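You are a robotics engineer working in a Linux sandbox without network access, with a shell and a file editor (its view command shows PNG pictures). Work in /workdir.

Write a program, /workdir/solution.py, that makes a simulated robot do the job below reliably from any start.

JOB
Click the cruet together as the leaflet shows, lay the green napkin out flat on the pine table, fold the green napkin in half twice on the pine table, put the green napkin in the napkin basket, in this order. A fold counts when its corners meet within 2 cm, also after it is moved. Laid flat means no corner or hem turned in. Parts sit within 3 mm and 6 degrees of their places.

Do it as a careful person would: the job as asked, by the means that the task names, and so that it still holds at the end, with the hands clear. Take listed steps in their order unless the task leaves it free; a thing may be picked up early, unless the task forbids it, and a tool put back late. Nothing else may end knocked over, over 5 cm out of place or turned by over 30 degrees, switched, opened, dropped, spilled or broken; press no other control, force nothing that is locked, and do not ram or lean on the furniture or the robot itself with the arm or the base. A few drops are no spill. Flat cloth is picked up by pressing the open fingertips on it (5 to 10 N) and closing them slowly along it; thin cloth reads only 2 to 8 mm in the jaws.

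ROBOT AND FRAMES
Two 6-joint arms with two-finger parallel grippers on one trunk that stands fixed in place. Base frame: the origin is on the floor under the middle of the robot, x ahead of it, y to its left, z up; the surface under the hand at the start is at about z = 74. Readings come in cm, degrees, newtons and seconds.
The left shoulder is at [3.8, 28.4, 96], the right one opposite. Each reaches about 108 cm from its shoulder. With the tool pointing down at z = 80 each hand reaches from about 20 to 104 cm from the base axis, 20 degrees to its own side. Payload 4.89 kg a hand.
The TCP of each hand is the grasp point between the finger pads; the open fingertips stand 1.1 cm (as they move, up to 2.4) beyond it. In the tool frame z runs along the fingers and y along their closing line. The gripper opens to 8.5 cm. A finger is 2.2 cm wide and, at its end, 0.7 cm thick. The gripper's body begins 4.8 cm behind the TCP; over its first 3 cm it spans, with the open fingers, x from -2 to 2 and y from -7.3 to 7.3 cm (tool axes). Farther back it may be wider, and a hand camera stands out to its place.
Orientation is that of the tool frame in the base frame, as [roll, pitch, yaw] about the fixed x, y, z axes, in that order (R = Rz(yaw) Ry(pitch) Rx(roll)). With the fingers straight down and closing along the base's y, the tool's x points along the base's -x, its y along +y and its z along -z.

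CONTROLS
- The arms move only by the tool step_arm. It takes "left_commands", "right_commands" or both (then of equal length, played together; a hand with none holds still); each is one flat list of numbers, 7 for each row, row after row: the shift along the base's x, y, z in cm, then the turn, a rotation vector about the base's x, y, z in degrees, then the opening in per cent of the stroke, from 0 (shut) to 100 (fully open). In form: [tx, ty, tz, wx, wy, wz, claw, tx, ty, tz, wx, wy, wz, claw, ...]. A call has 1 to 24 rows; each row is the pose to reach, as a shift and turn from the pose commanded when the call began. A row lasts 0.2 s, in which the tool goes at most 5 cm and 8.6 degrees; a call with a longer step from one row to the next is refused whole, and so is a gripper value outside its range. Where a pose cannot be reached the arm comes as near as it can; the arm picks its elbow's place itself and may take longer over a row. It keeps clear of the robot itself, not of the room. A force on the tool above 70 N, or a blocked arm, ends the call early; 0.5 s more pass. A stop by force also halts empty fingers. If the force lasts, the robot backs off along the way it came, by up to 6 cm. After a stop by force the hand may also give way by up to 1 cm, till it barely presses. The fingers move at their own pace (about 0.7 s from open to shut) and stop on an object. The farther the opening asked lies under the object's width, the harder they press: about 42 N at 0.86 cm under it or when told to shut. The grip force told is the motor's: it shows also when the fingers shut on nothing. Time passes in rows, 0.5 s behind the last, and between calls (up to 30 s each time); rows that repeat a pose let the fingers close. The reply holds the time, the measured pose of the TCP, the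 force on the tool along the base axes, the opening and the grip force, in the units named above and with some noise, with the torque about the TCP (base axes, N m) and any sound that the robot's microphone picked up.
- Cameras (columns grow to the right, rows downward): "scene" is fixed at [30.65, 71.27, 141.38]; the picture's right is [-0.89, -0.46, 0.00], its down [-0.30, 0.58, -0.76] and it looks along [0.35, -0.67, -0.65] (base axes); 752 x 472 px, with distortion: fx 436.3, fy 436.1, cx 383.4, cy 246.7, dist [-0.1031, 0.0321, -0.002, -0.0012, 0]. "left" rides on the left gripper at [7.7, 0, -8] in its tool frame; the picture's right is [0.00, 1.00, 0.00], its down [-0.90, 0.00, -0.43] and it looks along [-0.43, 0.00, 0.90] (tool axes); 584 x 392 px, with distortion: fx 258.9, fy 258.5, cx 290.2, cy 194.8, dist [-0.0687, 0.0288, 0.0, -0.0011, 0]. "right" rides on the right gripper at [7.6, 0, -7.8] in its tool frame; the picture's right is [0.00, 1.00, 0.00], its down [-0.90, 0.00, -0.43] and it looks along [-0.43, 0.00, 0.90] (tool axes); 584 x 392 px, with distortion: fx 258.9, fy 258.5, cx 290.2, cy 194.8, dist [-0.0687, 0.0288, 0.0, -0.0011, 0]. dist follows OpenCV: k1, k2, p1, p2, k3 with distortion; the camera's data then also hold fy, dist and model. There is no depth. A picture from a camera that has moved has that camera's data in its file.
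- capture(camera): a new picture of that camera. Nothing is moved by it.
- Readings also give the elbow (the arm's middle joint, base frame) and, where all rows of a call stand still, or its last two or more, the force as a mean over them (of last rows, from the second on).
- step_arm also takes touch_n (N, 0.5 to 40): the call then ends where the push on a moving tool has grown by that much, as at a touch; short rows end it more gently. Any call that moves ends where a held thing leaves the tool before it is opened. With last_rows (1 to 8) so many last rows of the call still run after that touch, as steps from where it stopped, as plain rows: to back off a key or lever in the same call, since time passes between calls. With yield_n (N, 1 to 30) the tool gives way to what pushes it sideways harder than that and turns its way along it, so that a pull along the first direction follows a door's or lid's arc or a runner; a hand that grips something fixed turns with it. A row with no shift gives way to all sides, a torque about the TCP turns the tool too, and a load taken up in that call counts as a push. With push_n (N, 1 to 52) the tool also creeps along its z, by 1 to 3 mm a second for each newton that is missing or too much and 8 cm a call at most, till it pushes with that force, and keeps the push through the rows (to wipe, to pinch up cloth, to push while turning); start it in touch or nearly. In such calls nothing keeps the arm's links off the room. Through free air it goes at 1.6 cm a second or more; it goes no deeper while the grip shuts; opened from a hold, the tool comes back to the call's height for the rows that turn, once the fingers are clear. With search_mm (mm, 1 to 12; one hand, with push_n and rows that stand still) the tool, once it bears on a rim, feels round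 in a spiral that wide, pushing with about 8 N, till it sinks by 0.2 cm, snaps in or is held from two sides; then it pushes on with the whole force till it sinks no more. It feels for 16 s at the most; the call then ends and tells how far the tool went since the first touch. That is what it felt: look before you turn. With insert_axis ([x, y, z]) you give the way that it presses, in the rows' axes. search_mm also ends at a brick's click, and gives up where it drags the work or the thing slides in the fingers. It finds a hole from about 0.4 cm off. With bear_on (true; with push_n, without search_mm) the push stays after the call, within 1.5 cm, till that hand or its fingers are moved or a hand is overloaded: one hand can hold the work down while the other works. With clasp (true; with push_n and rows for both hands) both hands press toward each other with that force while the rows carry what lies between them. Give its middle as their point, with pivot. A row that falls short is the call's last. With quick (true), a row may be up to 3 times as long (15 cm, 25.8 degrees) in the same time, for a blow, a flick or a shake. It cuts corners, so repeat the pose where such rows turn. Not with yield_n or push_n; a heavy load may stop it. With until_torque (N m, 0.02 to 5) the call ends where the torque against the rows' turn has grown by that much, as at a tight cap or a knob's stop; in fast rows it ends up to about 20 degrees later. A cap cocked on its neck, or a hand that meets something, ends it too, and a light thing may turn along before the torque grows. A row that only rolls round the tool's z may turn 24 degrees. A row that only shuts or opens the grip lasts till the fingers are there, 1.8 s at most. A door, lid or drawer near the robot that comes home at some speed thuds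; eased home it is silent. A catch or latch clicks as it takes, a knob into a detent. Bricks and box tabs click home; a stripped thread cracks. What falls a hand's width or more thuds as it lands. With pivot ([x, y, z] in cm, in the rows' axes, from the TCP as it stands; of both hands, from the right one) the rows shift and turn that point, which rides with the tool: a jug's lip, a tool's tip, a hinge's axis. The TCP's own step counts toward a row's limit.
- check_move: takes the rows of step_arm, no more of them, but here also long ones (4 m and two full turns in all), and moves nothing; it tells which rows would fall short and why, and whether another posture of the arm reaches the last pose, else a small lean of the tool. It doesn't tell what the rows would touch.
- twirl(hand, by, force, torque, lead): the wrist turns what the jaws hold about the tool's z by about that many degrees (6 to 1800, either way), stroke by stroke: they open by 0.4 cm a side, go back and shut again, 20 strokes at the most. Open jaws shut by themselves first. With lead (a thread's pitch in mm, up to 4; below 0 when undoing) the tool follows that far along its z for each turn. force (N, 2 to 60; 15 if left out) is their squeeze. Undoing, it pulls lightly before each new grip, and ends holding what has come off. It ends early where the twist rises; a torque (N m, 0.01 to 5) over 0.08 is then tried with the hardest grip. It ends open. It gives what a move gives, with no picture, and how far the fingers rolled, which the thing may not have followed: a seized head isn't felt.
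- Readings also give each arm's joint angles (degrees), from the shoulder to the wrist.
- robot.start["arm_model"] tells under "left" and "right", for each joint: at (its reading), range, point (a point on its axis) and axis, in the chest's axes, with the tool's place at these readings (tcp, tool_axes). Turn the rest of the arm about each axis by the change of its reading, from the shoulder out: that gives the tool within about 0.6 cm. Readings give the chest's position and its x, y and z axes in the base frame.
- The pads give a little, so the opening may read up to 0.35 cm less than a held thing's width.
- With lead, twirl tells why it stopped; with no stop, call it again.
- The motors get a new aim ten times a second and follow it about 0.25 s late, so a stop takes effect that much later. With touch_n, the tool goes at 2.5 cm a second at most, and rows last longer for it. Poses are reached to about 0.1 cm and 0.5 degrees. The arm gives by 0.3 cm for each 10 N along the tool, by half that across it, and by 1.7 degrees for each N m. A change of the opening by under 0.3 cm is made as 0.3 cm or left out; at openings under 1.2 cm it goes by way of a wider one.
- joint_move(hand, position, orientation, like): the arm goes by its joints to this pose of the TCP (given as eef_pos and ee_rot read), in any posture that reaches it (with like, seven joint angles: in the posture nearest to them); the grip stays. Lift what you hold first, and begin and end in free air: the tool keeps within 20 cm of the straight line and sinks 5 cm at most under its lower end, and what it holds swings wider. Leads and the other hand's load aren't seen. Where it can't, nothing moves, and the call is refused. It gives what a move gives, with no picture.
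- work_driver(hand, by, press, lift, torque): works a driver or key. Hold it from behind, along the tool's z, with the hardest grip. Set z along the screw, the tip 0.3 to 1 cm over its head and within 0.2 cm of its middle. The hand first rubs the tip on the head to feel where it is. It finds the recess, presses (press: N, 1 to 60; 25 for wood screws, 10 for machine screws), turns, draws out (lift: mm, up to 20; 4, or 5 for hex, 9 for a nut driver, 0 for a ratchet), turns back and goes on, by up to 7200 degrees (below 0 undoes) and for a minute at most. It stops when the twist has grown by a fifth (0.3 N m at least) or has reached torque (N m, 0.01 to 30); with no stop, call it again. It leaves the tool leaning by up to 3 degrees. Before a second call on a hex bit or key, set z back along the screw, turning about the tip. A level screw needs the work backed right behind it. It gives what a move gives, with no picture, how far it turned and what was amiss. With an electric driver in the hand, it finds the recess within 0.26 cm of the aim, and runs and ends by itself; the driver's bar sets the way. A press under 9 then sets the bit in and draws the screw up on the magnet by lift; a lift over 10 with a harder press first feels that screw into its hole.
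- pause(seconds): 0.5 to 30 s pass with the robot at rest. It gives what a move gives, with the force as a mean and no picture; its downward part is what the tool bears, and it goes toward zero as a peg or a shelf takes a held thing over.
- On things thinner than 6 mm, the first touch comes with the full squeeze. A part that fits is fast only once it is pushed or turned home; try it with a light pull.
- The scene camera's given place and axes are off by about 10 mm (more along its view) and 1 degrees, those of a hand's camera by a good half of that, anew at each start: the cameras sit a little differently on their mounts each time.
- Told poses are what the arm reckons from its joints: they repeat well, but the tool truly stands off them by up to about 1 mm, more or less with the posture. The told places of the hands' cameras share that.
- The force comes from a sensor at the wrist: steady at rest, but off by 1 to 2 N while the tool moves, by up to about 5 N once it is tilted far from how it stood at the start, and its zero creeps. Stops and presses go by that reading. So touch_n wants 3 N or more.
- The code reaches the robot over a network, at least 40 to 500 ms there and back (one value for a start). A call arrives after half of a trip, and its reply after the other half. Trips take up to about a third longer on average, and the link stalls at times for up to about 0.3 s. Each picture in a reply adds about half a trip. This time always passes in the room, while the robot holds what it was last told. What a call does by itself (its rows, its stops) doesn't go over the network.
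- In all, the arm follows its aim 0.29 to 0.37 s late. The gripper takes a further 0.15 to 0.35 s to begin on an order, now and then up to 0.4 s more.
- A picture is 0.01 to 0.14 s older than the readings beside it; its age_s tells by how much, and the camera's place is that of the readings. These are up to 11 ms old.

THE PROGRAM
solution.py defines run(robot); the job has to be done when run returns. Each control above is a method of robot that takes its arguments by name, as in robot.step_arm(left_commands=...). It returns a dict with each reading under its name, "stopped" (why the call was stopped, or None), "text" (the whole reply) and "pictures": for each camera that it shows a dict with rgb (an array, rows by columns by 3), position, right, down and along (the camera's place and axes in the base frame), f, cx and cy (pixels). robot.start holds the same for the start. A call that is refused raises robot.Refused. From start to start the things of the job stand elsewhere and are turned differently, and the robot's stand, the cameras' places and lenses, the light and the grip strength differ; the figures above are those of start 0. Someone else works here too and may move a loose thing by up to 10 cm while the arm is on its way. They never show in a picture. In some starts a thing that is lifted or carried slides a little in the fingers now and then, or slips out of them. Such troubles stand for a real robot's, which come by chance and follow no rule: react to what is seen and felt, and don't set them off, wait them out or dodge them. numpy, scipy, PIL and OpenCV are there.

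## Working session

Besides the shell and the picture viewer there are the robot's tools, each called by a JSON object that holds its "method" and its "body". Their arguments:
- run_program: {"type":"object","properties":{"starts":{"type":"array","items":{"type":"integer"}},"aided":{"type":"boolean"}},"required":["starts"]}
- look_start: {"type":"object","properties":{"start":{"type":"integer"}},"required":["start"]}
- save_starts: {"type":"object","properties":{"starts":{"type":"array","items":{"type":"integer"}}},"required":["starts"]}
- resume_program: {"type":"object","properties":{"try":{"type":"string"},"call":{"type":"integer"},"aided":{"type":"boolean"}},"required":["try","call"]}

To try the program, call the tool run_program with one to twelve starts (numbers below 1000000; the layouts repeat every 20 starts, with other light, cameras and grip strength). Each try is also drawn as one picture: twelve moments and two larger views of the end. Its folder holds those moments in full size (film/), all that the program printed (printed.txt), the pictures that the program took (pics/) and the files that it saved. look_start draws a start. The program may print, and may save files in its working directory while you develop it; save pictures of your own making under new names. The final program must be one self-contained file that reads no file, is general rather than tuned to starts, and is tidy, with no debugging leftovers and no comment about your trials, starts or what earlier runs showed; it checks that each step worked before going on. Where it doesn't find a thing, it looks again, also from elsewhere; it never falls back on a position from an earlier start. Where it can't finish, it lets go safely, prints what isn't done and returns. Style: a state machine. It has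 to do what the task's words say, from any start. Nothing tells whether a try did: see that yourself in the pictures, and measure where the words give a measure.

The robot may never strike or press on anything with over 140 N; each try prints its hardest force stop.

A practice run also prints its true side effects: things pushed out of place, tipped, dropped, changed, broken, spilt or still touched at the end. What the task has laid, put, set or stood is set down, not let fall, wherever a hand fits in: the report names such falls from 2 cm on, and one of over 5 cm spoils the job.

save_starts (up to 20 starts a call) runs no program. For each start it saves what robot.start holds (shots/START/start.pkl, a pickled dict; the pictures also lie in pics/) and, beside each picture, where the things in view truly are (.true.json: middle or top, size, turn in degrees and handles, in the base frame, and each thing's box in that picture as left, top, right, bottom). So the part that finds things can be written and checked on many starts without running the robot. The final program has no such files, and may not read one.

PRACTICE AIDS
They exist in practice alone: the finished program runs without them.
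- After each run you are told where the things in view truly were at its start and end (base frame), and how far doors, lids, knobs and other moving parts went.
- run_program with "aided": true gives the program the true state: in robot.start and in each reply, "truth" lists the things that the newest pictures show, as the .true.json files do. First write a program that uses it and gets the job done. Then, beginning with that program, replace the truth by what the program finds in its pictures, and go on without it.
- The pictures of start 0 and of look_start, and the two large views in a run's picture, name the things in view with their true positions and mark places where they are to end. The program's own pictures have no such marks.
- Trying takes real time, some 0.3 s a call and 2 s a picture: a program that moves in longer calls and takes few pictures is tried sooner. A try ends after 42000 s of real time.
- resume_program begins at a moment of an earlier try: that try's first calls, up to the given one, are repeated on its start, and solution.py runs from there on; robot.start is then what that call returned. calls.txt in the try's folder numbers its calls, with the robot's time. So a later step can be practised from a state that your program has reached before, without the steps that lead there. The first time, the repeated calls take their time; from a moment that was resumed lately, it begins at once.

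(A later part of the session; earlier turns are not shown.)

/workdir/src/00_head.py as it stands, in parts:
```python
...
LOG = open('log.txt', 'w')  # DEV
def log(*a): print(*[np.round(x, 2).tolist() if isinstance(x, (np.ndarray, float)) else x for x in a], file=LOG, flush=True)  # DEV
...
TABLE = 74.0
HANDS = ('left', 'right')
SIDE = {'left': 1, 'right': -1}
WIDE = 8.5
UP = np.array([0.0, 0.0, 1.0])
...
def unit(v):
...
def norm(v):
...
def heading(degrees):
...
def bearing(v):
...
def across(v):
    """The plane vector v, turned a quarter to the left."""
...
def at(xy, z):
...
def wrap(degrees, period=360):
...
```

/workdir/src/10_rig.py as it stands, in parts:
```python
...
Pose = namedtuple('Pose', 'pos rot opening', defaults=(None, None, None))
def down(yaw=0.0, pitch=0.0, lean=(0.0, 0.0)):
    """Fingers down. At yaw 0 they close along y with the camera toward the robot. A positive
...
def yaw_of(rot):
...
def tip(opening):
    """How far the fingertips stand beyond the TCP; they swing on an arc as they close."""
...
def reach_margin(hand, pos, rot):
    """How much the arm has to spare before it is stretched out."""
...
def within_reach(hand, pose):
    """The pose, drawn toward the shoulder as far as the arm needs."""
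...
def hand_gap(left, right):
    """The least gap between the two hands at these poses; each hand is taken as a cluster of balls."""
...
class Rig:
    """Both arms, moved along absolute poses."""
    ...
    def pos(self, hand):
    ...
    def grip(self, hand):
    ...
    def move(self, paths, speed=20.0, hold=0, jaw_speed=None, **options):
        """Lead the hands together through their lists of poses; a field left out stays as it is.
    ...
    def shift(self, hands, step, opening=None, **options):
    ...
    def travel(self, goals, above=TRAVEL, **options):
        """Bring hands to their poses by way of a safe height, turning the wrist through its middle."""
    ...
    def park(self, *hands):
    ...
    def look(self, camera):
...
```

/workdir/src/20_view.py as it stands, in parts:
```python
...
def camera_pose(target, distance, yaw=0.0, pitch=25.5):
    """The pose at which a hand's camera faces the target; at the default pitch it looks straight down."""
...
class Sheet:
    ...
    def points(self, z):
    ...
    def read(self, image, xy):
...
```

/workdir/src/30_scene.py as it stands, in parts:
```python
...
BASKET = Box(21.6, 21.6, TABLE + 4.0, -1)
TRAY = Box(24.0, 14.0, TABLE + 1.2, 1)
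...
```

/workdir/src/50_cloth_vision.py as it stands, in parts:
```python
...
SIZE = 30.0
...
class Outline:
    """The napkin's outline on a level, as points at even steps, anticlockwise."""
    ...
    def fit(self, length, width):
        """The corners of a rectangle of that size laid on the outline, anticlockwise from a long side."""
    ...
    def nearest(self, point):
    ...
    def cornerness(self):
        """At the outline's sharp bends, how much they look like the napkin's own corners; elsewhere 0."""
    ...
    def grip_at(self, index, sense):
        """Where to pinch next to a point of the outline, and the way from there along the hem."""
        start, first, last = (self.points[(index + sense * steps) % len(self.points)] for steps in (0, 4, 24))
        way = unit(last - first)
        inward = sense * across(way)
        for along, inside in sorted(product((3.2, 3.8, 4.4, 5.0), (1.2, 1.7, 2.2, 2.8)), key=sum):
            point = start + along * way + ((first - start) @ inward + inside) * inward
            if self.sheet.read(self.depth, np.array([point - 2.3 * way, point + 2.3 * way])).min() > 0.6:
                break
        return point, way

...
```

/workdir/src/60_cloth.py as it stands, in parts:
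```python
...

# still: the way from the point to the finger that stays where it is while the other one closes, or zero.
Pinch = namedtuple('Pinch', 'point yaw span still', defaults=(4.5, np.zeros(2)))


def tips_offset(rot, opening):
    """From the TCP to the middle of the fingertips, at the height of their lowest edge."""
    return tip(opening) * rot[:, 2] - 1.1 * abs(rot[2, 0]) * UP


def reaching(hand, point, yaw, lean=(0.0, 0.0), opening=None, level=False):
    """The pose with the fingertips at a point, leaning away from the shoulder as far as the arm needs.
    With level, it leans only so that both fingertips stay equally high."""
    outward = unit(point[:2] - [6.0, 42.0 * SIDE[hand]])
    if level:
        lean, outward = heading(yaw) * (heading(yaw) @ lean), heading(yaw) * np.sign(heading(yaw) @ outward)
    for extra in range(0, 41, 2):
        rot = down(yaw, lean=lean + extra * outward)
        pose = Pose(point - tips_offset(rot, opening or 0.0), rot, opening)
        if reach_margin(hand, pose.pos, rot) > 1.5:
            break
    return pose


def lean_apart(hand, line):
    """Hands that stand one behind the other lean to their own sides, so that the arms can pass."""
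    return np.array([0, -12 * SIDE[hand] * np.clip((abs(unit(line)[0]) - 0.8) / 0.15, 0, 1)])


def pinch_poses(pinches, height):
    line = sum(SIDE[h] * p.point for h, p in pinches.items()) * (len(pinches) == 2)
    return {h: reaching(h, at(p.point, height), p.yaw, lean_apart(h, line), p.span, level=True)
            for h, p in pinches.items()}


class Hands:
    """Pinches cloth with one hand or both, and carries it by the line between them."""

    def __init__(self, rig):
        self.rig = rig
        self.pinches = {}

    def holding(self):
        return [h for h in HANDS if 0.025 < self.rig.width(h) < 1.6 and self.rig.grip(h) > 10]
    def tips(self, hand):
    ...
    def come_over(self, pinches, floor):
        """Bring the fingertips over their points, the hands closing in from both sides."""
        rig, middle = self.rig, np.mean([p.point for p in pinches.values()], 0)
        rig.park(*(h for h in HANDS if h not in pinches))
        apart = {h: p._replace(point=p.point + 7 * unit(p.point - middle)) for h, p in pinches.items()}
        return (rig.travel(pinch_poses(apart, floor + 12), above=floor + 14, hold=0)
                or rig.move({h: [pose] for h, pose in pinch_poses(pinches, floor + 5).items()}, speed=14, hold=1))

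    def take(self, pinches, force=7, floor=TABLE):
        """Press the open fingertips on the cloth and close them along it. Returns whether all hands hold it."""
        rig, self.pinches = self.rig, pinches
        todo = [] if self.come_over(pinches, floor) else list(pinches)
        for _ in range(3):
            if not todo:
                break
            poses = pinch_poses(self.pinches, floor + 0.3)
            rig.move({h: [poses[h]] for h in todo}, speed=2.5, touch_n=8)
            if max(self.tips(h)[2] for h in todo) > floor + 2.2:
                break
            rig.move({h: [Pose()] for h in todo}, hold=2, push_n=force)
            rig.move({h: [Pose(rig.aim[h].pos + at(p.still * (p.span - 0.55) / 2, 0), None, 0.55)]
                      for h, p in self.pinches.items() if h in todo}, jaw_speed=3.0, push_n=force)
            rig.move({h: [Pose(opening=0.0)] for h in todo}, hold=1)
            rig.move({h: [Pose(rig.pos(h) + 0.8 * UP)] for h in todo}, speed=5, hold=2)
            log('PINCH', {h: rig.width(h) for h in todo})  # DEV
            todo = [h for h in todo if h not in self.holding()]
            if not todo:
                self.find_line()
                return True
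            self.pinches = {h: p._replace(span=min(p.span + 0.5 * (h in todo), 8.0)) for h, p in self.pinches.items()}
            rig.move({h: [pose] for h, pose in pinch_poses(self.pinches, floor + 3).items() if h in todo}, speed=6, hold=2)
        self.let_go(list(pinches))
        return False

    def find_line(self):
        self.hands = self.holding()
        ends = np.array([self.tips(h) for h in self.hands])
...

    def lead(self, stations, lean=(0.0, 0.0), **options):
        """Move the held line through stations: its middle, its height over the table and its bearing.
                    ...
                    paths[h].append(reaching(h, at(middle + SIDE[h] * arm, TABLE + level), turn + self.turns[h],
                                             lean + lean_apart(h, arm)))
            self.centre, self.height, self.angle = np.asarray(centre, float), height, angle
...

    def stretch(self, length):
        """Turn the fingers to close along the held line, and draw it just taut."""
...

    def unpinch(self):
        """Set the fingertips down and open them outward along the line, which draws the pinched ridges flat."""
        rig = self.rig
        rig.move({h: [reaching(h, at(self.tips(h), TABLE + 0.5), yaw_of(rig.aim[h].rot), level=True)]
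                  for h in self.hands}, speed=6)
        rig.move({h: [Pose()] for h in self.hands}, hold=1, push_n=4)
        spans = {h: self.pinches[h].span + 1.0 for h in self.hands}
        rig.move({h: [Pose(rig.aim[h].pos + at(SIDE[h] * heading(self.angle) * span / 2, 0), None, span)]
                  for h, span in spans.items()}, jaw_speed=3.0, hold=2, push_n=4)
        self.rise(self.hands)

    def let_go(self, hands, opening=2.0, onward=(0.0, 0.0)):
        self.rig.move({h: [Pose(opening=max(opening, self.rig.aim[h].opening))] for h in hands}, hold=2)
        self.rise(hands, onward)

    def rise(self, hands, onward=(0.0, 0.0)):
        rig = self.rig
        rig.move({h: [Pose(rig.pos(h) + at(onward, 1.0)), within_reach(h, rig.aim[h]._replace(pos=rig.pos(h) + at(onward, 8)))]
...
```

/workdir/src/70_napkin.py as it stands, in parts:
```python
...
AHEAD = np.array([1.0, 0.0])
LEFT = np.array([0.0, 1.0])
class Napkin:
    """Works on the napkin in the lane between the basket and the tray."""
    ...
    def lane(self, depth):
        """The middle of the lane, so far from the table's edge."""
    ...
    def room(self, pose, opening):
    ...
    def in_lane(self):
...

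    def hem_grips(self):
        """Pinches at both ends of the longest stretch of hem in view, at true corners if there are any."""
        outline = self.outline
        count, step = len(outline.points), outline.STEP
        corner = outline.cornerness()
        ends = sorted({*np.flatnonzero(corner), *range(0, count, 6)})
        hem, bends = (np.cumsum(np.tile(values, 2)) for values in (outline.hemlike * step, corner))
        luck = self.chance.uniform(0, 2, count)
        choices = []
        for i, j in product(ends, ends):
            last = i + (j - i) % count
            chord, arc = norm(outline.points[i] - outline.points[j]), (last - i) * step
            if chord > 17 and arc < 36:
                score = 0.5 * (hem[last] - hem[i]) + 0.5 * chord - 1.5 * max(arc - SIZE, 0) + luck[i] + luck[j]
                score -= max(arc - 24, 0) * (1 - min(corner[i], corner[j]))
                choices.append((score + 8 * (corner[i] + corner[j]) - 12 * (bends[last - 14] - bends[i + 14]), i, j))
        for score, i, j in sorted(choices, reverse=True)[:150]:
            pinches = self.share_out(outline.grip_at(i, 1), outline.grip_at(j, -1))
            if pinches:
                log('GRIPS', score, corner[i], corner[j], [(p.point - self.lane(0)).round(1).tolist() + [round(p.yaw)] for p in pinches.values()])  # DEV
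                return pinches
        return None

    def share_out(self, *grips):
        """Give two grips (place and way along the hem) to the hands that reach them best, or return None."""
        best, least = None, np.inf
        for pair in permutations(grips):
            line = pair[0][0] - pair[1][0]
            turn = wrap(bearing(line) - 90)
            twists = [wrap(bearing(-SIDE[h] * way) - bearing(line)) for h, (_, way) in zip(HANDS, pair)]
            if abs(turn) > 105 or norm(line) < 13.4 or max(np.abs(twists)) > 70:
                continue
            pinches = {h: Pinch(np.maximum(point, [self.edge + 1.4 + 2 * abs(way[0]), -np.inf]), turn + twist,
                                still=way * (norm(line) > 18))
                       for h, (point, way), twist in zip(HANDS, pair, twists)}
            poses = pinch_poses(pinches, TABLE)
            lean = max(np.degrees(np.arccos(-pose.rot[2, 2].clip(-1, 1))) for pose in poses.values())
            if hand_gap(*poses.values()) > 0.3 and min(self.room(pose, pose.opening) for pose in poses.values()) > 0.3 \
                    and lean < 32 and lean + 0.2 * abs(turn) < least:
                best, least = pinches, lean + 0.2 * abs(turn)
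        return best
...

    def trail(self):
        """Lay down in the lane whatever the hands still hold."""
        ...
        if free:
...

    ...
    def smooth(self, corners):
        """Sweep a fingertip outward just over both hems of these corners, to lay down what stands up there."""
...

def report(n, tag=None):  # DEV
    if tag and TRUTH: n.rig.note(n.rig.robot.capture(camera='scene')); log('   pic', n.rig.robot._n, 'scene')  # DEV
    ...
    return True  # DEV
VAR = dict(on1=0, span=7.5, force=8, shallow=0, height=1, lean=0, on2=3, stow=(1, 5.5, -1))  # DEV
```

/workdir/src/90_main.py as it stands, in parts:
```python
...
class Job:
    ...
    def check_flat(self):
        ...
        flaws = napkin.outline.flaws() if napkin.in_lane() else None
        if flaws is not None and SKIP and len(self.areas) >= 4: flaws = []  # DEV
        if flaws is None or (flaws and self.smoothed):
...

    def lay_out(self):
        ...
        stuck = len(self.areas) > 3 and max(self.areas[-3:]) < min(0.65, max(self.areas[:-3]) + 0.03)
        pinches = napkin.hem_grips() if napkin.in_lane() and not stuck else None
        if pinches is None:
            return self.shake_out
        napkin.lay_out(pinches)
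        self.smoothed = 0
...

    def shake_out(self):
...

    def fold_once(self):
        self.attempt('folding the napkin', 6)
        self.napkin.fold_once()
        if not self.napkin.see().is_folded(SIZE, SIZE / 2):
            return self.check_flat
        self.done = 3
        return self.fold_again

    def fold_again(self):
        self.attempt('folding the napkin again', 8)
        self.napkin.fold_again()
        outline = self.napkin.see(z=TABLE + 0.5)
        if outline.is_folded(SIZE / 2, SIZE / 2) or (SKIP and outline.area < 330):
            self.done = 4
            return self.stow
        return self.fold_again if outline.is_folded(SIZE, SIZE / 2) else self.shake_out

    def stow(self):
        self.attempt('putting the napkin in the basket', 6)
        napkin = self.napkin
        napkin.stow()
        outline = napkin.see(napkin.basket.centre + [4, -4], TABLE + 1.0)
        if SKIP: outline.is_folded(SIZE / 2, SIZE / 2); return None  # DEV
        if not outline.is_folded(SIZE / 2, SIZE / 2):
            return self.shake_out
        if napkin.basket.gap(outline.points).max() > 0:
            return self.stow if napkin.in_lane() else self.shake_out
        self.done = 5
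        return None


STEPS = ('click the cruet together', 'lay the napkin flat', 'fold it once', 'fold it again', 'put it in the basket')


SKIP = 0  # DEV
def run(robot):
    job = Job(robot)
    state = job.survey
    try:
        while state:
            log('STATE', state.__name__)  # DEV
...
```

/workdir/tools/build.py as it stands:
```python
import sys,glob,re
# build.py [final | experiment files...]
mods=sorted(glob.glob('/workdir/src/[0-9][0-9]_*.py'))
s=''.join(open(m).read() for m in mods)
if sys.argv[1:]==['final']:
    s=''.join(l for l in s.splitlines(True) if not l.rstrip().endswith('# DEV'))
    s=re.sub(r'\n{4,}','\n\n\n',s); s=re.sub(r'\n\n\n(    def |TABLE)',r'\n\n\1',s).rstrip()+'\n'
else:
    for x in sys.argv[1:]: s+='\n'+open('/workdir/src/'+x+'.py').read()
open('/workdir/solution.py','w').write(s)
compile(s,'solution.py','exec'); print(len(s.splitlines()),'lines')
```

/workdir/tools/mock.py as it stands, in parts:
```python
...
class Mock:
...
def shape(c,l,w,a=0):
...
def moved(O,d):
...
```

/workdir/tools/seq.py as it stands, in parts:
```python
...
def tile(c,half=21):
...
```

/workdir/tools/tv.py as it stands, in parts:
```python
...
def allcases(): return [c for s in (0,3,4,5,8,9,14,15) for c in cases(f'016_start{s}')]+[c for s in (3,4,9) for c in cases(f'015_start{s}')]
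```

View /workdir/v/b.png

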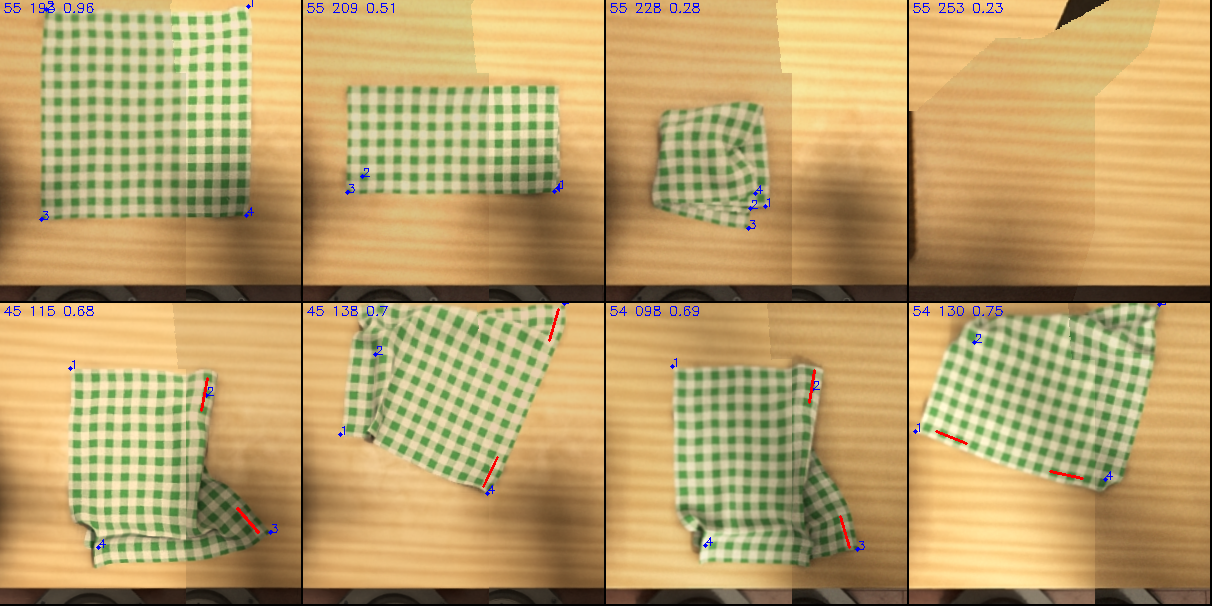

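View /workdir/v/c.png

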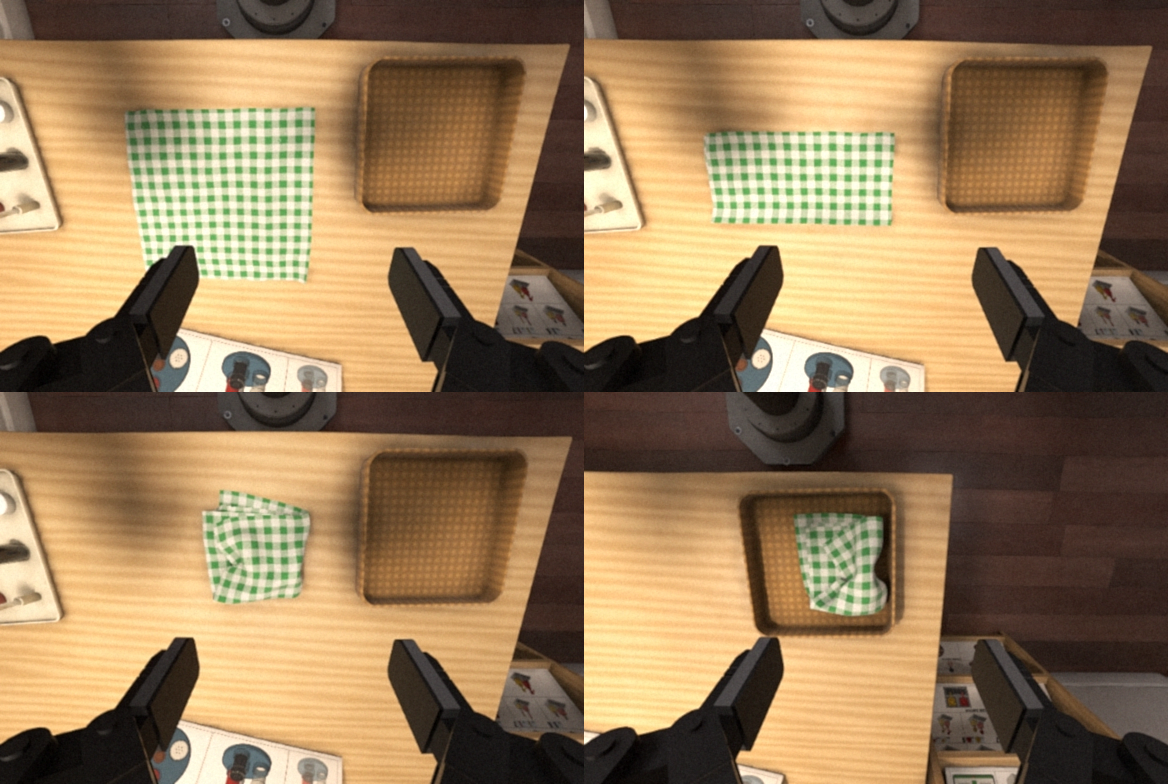

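```bash
cd /workdir && cp src/70_napkin.py src/old_70_napkin.txt && python3 - <<'E'
p='src/60_cloth.py'; s=open(p).read()
a=s.index("# still: the way"); b=s.index("class Hands:")
s=s[:a]+'''# still: the way from the point to the finger that stays where it is while the other one closes, or zero.
# tilt: a lean along the closing line, for fingertips that stand on different heights.
Pinch = namedtuple('Pinch', 'point yaw span still tilt', defaults=(4.5, np.zeros(2), np.zeros(2)))


def tips_offset(rot, opening):
    """From the TCP to the middle of the fingertips, at the height of their lowest edge."""
    return tip(opening) * rot[:, 2] - 1.1 * abs(rot[2, 0]) * UP


def reaching(hand, point, yaw, lean=(0.0, 0.0), opening=None, level=False):
    """The pose with the fingertips at a point, leaning away from the shoulder as far as the arm needs.
    With level, it leans for that only so that both fingertips stay equally high."""
    outward = unit(point[:2] - [6.0, 42.0 * SIDE[hand]])
    if level:
        outward = heading(yaw) * np.sign(heading(yaw) @ outward)
    for extra in range(0, 41, 2):
        rot = down(yaw, lean=lean + extra * outward)
        pose = Pose(point - tips_offset(rot, opening or 0.0), rot, opening)
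        if reach_margin(hand, pose.pos, rot) > 1.5:
            break
    return pose


def lean_apart(hand, line):
    """Hands that are close together lean apart, and to their own sides where one stands behind the other."""
    behind = np.clip((abs(unit(line)[0]) - 0.8) / 0.15, 0, 1) * np.clip((27 - norm(line)) / 4, 0, 1)
    return -SIDE[hand] * (np.array([0, 12 * behind]) + 2.5 * max(14 - norm(line), 0) * unit(line))


def pinch_poses(pinches, height):
    line = sum(SIDE[h] * p.point for h, p in pinches.items()) * (len(pinches) == 2)
    leans = {h: heading(p.yaw) * (heading(p.yaw) @ lean_apart(h, line)) + p.tilt for h, p in pinches.items()}
    return {h: reaching(h, at(p.point, height), p.yaw, leans[h], p.span, level=True) for h, p in pinches.items()}


'''+s[b:]
a=s.index("            poses = pinch_poses(self.pinches, floor + 0.3)"); b=s.index("            todo = [h for h in todo if h not in self.holding()]")
s=s[:a]+'''            poses = pinch_poses(self.pinches, floor + 0.8)
            rig.move({h: [poses[h]] for h in todo}, speed=2.5, touch_n=8)
            if max(self.tips(h)[2] for h in todo) > floor + 2.6:
                break
            rig.move({h: [Pose()] for h in todo}, hold=2, push_n=force)
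            rig.move({h: [Pose(rig.aim[h].pos + at(p.still * (p.span - 0.55) / 2, 0), None, 0.55)]
                      for h, p in self.pinches.items() if h in todo}, jaw_speed=3.0, push_n=force)
            rig.move({h: [Pose(opening=0.0)] for h in todo})
            self.regrip([h for h in todo if rig.width(h) > 0.1 and rig.grip(h) < 15], 0.2)
            rig.move({h: [Pose(rig.pos(h) + 0.8 * UP)] for h in todo}, speed=5, hold=2)
            log('PINCH', {h: rig.width(h) for h in todo}, [rig.grip(h) for h in todo])  # DEV
'''+s[b:]
s=s.replace('''    def find_line(self):''','''    def regrip(self, hands, rise):
        """Take the gathered ridge anew, so much higher. Only a touch on something thin comes with the full squeeze."""
        rig = self.rig
        if hands:
            log('REGRIP', {h: (rig.width(h), rig.grip(h)) for h in hands})  # DEV
            rig.move({h: [Pose(opening=1.6), Pose(rig.pos(h) + rise * UP)] for h in hands}, speed=4, hold=1)
            for opening in (0.55, 0.0):
                rig.move({h: [Pose(opening=opening)] for h in hands})

    def find_line(self):''')
s=s.replace("lean + lean_apart(h, arm)))","lean + lean_apart(h, 2 * arm)))")
a=s.index("    def unpinch(self):"); b=s.index("    def let_go(")
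s=s[:a]+'''    def unpinch(self):
        """Set the fingertips down, open them outward along the line and sweep what was pinched up flat."""
        rig = self.rig
        outward = {h: at(SIDE[h] * heading(self.angle), 0) for h in HANDS}
        rig.move({h: [reaching(h, at(self.tips(h), TABLE + 0.45), yaw_of(rig.aim[h].rot), level=True)] for h in HANDS}, speed=6)
        push = dict(push_n=6) if VAR['rel'] < 2 else {}
        if push:
            rig.move({h: [Pose()] for h in HANDS}, hold=2, **push)
        spans = {h: self.pinches[h].span + 1.0 for h in HANDS}
        rig.move({h: [Pose(rig.aim[h].pos + outward[h] * span / 2 - 0.3 * UP * (not push), None, span)] for h, span in spans.items()},
                 jaw_speed=3.0, hold=1, **push)
        if VAR['rel']:
            rig.move({h: [reaching(h, at(self.tips(h) + length * outward[h], TABLE + 0.5), yaw_of(rig.aim[h].rot), opening=span, level=True)
                          for length in (0, 0, 0.1, span + 0.5)] for h, span in spans.items()}, speed=5)
        self.rise(HANDS)

'''+s[b:]
open(p,'w').write(s)

p='src/70_napkin.py'; s=open(p).read()
a=s.index("    def hem_grips(self):"); b=s.index("    def trail(self):")
s=s[:a]+'''    def hem_grips(self):
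        """Pinches at both ends of the longest stretch of hem in view, at true corners if there are any,
        and whether the napkin is to be laid away from the robot (1) or toward it (-1)."""
        outline = self.outline
        count, step = len(outline.points), outline.STEP
        corner = outline.cornerness()
        ends = sorted({*np.flatnonzero(corner), *range(0, count, 6)})
        hem, bends = (np.cumsum(np.tile(values, 2)) for values in (outline.hemlike * step, corner))
        luck = self.chance.uniform(0, 2, count)
        choices = []
        for i, j in product(ends, ends):
            last = i + (j - i) % count
            chord, arc = norm(outline.points[i] - outline.points[j]), (last - i) * step
            if chord > 17 and arc < 36:
                score = 0.5 * (hem[last] - hem[i]) + 0.5 * chord - 1.5 * max(arc - SIZE, 0) + luck[i] + luck[j]
                score -= max(arc - 24, 0) * (1 - min(corner[i], corner[j]))
                score += 8 * (corner[i] + corner[j]) - 12 * (bends[last - 14] - bends[i + 14])
                choices += [(score + 1.5 * sense, sense, i, j) for sense in (1, -1)]
        for score, sense, i, j in sorted(choices, reverse=True)[:300]:
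            # The cloth has to trail on the side of the pinches on which it lies, or its hem doubles back.
            pinches = self.hem_pinches([outline.grip_at(j, -1), outline.grip_at(i, 1)][::sense])
            if pinches:
                log('GRIPS', score, corner[i], corner[j], [(p.point - self.lane(0)).round(1).tolist() + [round(p.yaw)] for p in pinches.values()])  # DEV
                return pinches, sense
        return None

    def hem_pinches(self, grips):
        """The pinches for the left and right hand's grips (place and way along the hem), or None if they don't fit."""
        line = grips[0][0] - grips[1][0]
        turn = wrap(bearing(line) - 90)
        twists = [wrap(bearing(-SIDE[h] * way) - bearing(line)) for h, (_, way) in zip(HANDS, grips)]
        if abs(turn) > 105 or norm(line) < 13.4 or max(np.abs(twists)) > 70:
            return None
        pinches = {h: Pinch(np.maximum(point, [self.edge + 1.4 + 2 * abs(way[0]), -np.inf]), turn + twist, VAR['geo'][1],
                            still=way * (norm(line) > 18))
                   for h, (point, way), twist in zip(HANDS, grips, twists)}
        poses = pinch_poses(pinches, TABLE).values()
        fits = all(self.room(pose, pose.opening) > 0.3 and -pose.rot[2, 2] > np.cos(np.radians(25)) for pose in poses)
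        return pinches if fits and hand_gap(*poses) > 0.3 else None

    def stations(self, *places):
        """Stations for the held line across the lane, given by their distance from the table's edge and their height."""
        return [(self.lane(depth), height, 90) for depth, height in places]

    def lay_out(self, pinches, sense):
        """Hang the napkin from its hem and draw it over the table's edge or along the table, which smooths it."""
        hands = self.hands
        log('LAY', VAR['n'], VAR['drag'] if sense > 0 else 'E', VAR['geo'], VAR['rel'])  # DEV
        if not hands.take(pinches):
            return
        if sense > 0:
            hang, draw = ((-3.5, 33), (-3.5, 5)), ((3, 3), (29, 2), (34, 1))
            if VAR['drag'] == 'B': hang, draw = ((-3, 33), (-3, 15)), ((23, 15), (30, 4), (36, 1))  # DEV
        else:
            hang, draw = ((41, 33), (42, 30)), ((40, 25), (27, 11), (14, 3), (3.5, 1))
        rise = [(hands.centre, 4, hands.angle), ((hands.centre + self.lane(18)) / 2, 24, hands.angle), (self.lane(18), 33, 90)]
        if (hands.lead(rise, speed=18) and hands.stretch(SIZE - 3)
                and hands.lead(self.stations(*hang), speed=16, hold=2) and hands.lead(self.stations(*draw), speed=12)):
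            report(self, 'held')  # DEV
            hands.unpinch()
        else:
            self.trail()

'''+s[b:]
a=s.index("    def fold_once(self):"); b=s.index("def report(")
s=s[:a]+'''    def fold_once(self):
        """Lift the napkin by its middle line and lay the hanging halves down together, along the lane."""
        hands, corners = self.hands, self.outline.fit(SIZE, SIZE)
        middles = sorted((self.outline.nearest((corners[k] + corners[k - 1]) / 2) for k in range(4)), key=lambda p: -p[1])
        ends = middles[0], middles[-1]
        line = unit(ends[0] - ends[1])
        if not hands.take({h: Pinch(end - 1.6 * SIDE[h] * line, bearing(line) - 90) for h, end in zip(HANDS, ends)}):
            return
        middle = self.lane(19)
        if hands.lead([(hands.centre, 17, hands.angle), (middle + 12 * LEFT, 17, 180)], speed=12, hold=2) and report(self, 'hanging') and hands.lead(
                [(middle + 12 * LEFT, 14, 180), (middle - 5 * LEFT, 1.5, 180), (middle - 11 * LEFT, 1, 180)], speed=10):
            hands.let_go(HANDS, onward=-VAR['on1'] * LEFT)
        else:
            self.trail()

    def cross_pinches(self, middle, way, width, **options):
        """Pinches that close along `way`, just inside both sides of a band of that width."""
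        return {h: Pinch(middle + SIDE[h] * (width / 2 - 1.5) * across(way), bearing(way) - 90 * SIDE[h], **options) for h in HANDS}

    def fold_again(self):
        """Gather both layers across the middle of the strip, lift it there and draw it over the table's edge."""
        hands, strip = self.hands, self.outline.fit(SIZE, SIZE / 2)
        way = heading(wrap(bearing(strip[1] - strip[0]), 180))
        span, force, rise, height, lean, onward = VAR['f2']
        pinches = self.cross_pinches(strip.mean(0), way, self.outline.extent[1], span=abs(span))
        if span < 0: pinches = {h: p._replace(yaw=bearing(way), tilt=-4.5 * SIDE[h] * across(way)) for h, p in pinches.items()}  # DEV
        if not hands.take(pinches, force):
            return
        report(self, 'gathered')  # DEV
        if rise:
            self.rig.shift(HANDS, -0.5 * UP, speed=4)
            hands.regrip(HANDS, rise - 0.3)
            log('PINCH', {h: self.rig.width(h) for h in HANDS})  # DEV
            hands.find_line()
        if (len(hands.hands) == 2 and hands.lead([(hands.centre, 16, hands.angle), *self.stations((-3.5, 16), (-3.5, 5))], speed=12, hold=2) and report(self, 'hanging')
                and hands.lead(self.stations((3, 3.5), (14, 2.5))) and hands.lead(self.stations((19, height)), -lean * AHEAD, speed=8)):
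            report(self, 'laid')  # DEV
            hands.let_go(HANDS, 2.5, onward * AHEAD)
        else:
            self.trail()

    def stow(self):
        """Take the folded napkin at its crease and draw it over the rim into the basket."""
        hands, square = self.hands, self.outline.fit(SIZE / 2, SIZE / 2)
        crease = max(((square[k] + square[k - 1]) / 2 for k in range(4)), key=lambda point: point[0])
        way = unit(crease - square.mean(0))
        outer, span, tilt, height, onward = VAR['stow']
        width = np.ptp(self.outline.points[np.abs((self.outline.points - square.mean(0)) @ way) < 4] @ across(way))
        if not hands.take(self.cross_pinches(self.outline.nearest(crease) + (outer - span / 2) * way, way, width,
                                             span=span, tilt=-tilt * way), 6, TABLE + 0.6):
            return
        report(self, 'gathered')  # DEV
        angle = 90 + wrap(self.basket.yaw, 90)
        way, centre = heading(angle - 90), self.basket.centre
        if not hands.lead([(hands.centre - 4 * way, 8, hands.angle), (hands.centre - 6 * way, 22, hands.angle), (centre - 6 * way, 22, angle)], speed=12, hold=2):
            return self.trail()
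        for h in HANDS: self.rig.look(h)  # DEV
        report(self, 'hanging')  # DEV
        if hands.lead([(centre + depth * way, level, angle) for depth, level in ((-13, 22), (-13, 13), (-6, 7), (2, 5), (6, height))], speed=8):
            report(self, 'laid')  # DEV
            hands.let_go(HANDS, 2.0, onward * way)
        else:
            self.trail()


'''+s[b:]
s=s[:s.index("VAR = dict(")]+"VAR = dict(n=0, rel=1, drag='A', geo=(3.2, 4.5), on1=0, f2=(7, 8, 1.5, 1.1, 0, 0), stow=(1, 5, 8, 1.8, 0))  # DEV\n"
open(p,'w').write(s)

p='src/50_cloth_vision.py'; s=open(p).read()
s=s.replace("product((3.2, 3.8, 4.4, 5.0), (1.2","product(VAR['geo'][0] + np.array((0, 0.6, 1.2, 1.8)), (1.2").replace("point - 2.3 * way, point + 2.3 * way","point - VAR['geo'][1] / 2 * way, point + VAR['geo'][1] / 2 * way")
open(p,'w').write(s)
p='src/90_main.py'; s=open(p).read()
s=s.replace("""        pinches = napkin.hem_grips() if napkin.in_lane() and not stuck else None
        if pinches is None:
            return self.shake_out
        napkin.lay_out(pinches)""","""        grips = napkin.hem_grips() if napkin.in_lane() and not stuck else None
        if grips is None:
            return self.shake_out
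        napkin.lay_out(*grips)""")
s=s.replace("if flaws is not None and SKIP and len(self.areas) >= 4: flaws = []","if flaws is not None and SKIP and (len(self.areas) >= 5 or self.rig.reply['time'] > SKIP - 170): flaws = []")
open(p,'w').write(s)
E
cat > src/x18.py <<'E'
SKIP=520
KS=[0,3,4,5,7,8,9,14,15,16,18,19]
F2=[(7,8,1.5,1.1,0,0),(7,8,0,2,25,3),(6,8,1,1.1,0,0),(5,8,0,1.1,0,0),(7.5,8,1.8,1.1,0,3),(5,8,0,1.3,25,0),(-4.5,7,0,1.1,0,0),(6,8,0,2,0,4),(7,8,1.5,1.3,25,0),(4.6,7,0,1.1,0,0),(6.5,8,1.3,1.1,0,0),(5.5,9,0,1.5,0,3)]
def variant(L):
    k=KS.index(L)
    return dict(k=k,n=-1,on1=(0,2)[k%2],f2=F2[k],stow=((1,5,8,1.8,0),(1,5,0,1.8,1.5),(1,4,8,1.8,1.5),(1.2,6,7,2.5,1.5))[(k+k//4)%4])
_hem=Napkin.hem_grips
def hem_grips(self):
    VAR['n']+=1; k,n=VAR['k'],VAR['n']
    VAR.update(geo=(3.2,4.5) if n<1 else ((3.2,4.5),(2.7,4.0),(4.4,4.5))[(k//3+n)%3],rel=k%3,drag='AB'[(k+n//2)%2])
    return _hem(self)
Napkin.hem_grips=hem_grips
E
python3 tools/build.py xl x18
cat > tools/mock2.py <<'E'
exec(open('/workdir/tools/mock.py').read().split("if __name__")[0])
if sys.argv[1:]: exec(open('/workdir/src/'+sys.argv[1]+'.py').read())
C=[c for c in allcases() if c['open']<.99 and c['tag'][-1] in 't01'][::4]; OS=[(Outline(vs(c),c['o']+[19,0]),c['o']) for c in C]
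for j,(edge,by,L) in enumerate(((51.5,17.5,8),(31.5,22.5,4),(46.5,32,0),(51.5,27.5,19),(36.5,16.3,9),(36.5,32.5,3),(36.5,27,15))):
    m=Mock(); LOG=open('log.txt','w'); r=Rig(m); o=np.array([edge,by-32]); N=Napkin(r,edge,BASKET._replace(centre=o+[15,32],yaw=2),TRAY._replace(centre=o+[16,-35],yaw=7)); ways=''
    if sys.argv[1:]: VAR.update(variant(L))
    r.look=lambda h:None
    def up(): r.travel({h:within_reach(h,camera_pose(at(N.lane(23)+[0,12*SIDE[h]],74),42,0,10))._replace(opening=WIDE) for h in HANDS})
    for k,(O,o0) in enumerate(OS):
        up(); N.outline=moved(O,o-o0); p=N.hem_grips(); m.lose={3:'left',4:'right'}.get(k)
        if p: N.lay_out(*p); ways+='+-'[p[1]<0]
        else: ways+='0'; N.shake_out()
    t=m.o['time']; up(); N.outline=shape(N.lane(21),29.3,29.3,4); N.smooth([0,1,2,3]); up(); N.fold_once(); up(); N.outline=shape(N.lane(19)-[0,4],29.3,14.5,3); N.fold_again(); up()
    N.outline=shape(N.lane(13),13,14.5,3); N.stow(); up(); N.outline=shape(N.basket.centre,14.5,14.5,3); N.shake_out(); up(); r.park(*HANDS)
    print(edge,by,m._n,ways,'t/lay',round(t/len(OS)),'rest',round(m.o['time']-t),m.worst,flush=True); LOG.flush(); os.system("grep -E -B1 'CLOSE|Error|fell' log.txt | cut -c1-170 | head -8; grep -c TRAIL log.txt")
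E
python3 tools/mock2.py x18
```

```text
1651 lines
51.5 17.5 227 -++++++++ t/lay 40 rest 194 {(19, 'left'): (-0.4, [88.0, -16.0, 88.0]), (20, 'left'): (0.3, [86.0, -16.0, 87.0])}
3
31.5 22.5 231 -++++++++ t/lay 40 rest 196 {}
3
46.5 32 231 -++++++++ t/lay 39 rest 197 {}
3
51.5 27.5 227 -++++++++ t/lay 40 rest 194 {(36, 'right'): (-1.0, [93.0, 4.0, 88.0]), (37, 'right'): (-0.1, [91.0, 4.0, 87.0]), (134, 'right'): (0.1, [91.0, 7.0, 88.0])}
3
36.5 16.3 216 -++++++++ t/lay 38 rest 164 {}
#185 t=441.3 l [54.83, -7.96, 88.17] F[0.0, 0.0, 0.0] w4.5 g0 r [56.16, -33.64, 88.17] F[0.0, 0.0, 0.0] w4.5 g0   ['']
TOO CLOSE -0.36 [array([ 55.2 , -14.96,  81.16]), array([ 55.8 , -26.65,  81.16])]
3
36.5 32.5 234 -++++++++ t/lay 41 rest 193 {}
3
36.5 27 231 -++++++++ t/lay 39 rest 195 {}
3
```

```bash
cd /workdir && python3 - <<'E'
p='src/60_cloth.py'; s=open(p).read()
s=s.replace("""        return (rig.travel(pinch_poses(apart, floor + 12), above=floor + 14, hold=0)""","""        high = {h: within_reach(h, pose) for h, pose in pinch_poses(apart, floor + 12).items()}
        return (rig.travel(high, above=floor + 14, hold=0)""")
open(p,'w').write(s)
p='src/70_napkin.py'; s=open(p).read()
s=s.replace("p._replace(yaw=bearing(way), tilt","p._replace(point=p.point + 0.3 * SIDE[h] * across(way), yaw=bearing(way), tilt")
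open(p,'w').write(s)
E
python3 tools/build.py xl x18; python3 tools/mock2.py x18 2>&1 | grep -v '^3$'
```

```text
1652 lines
51.5 17.5 227 -++++++++ t/lay 40 rest 194 {}
31.5 22.5 231 -++++++++ t/lay 40 rest 196 {}
46.5 32 231 -++++++++ t/lay 39 rest 197 {}
51.5 27.5 227 -++++++++ t/lay 40 rest 194 {}
36.5 16.3 225 -++++++++ t/lay 38 rest 183 {}
36.5 32.5 234 -++++++++ t/lay 41 rest 193 {}
36.5 27 231 -++++++++ t/lay 39 rest 195 {}
```

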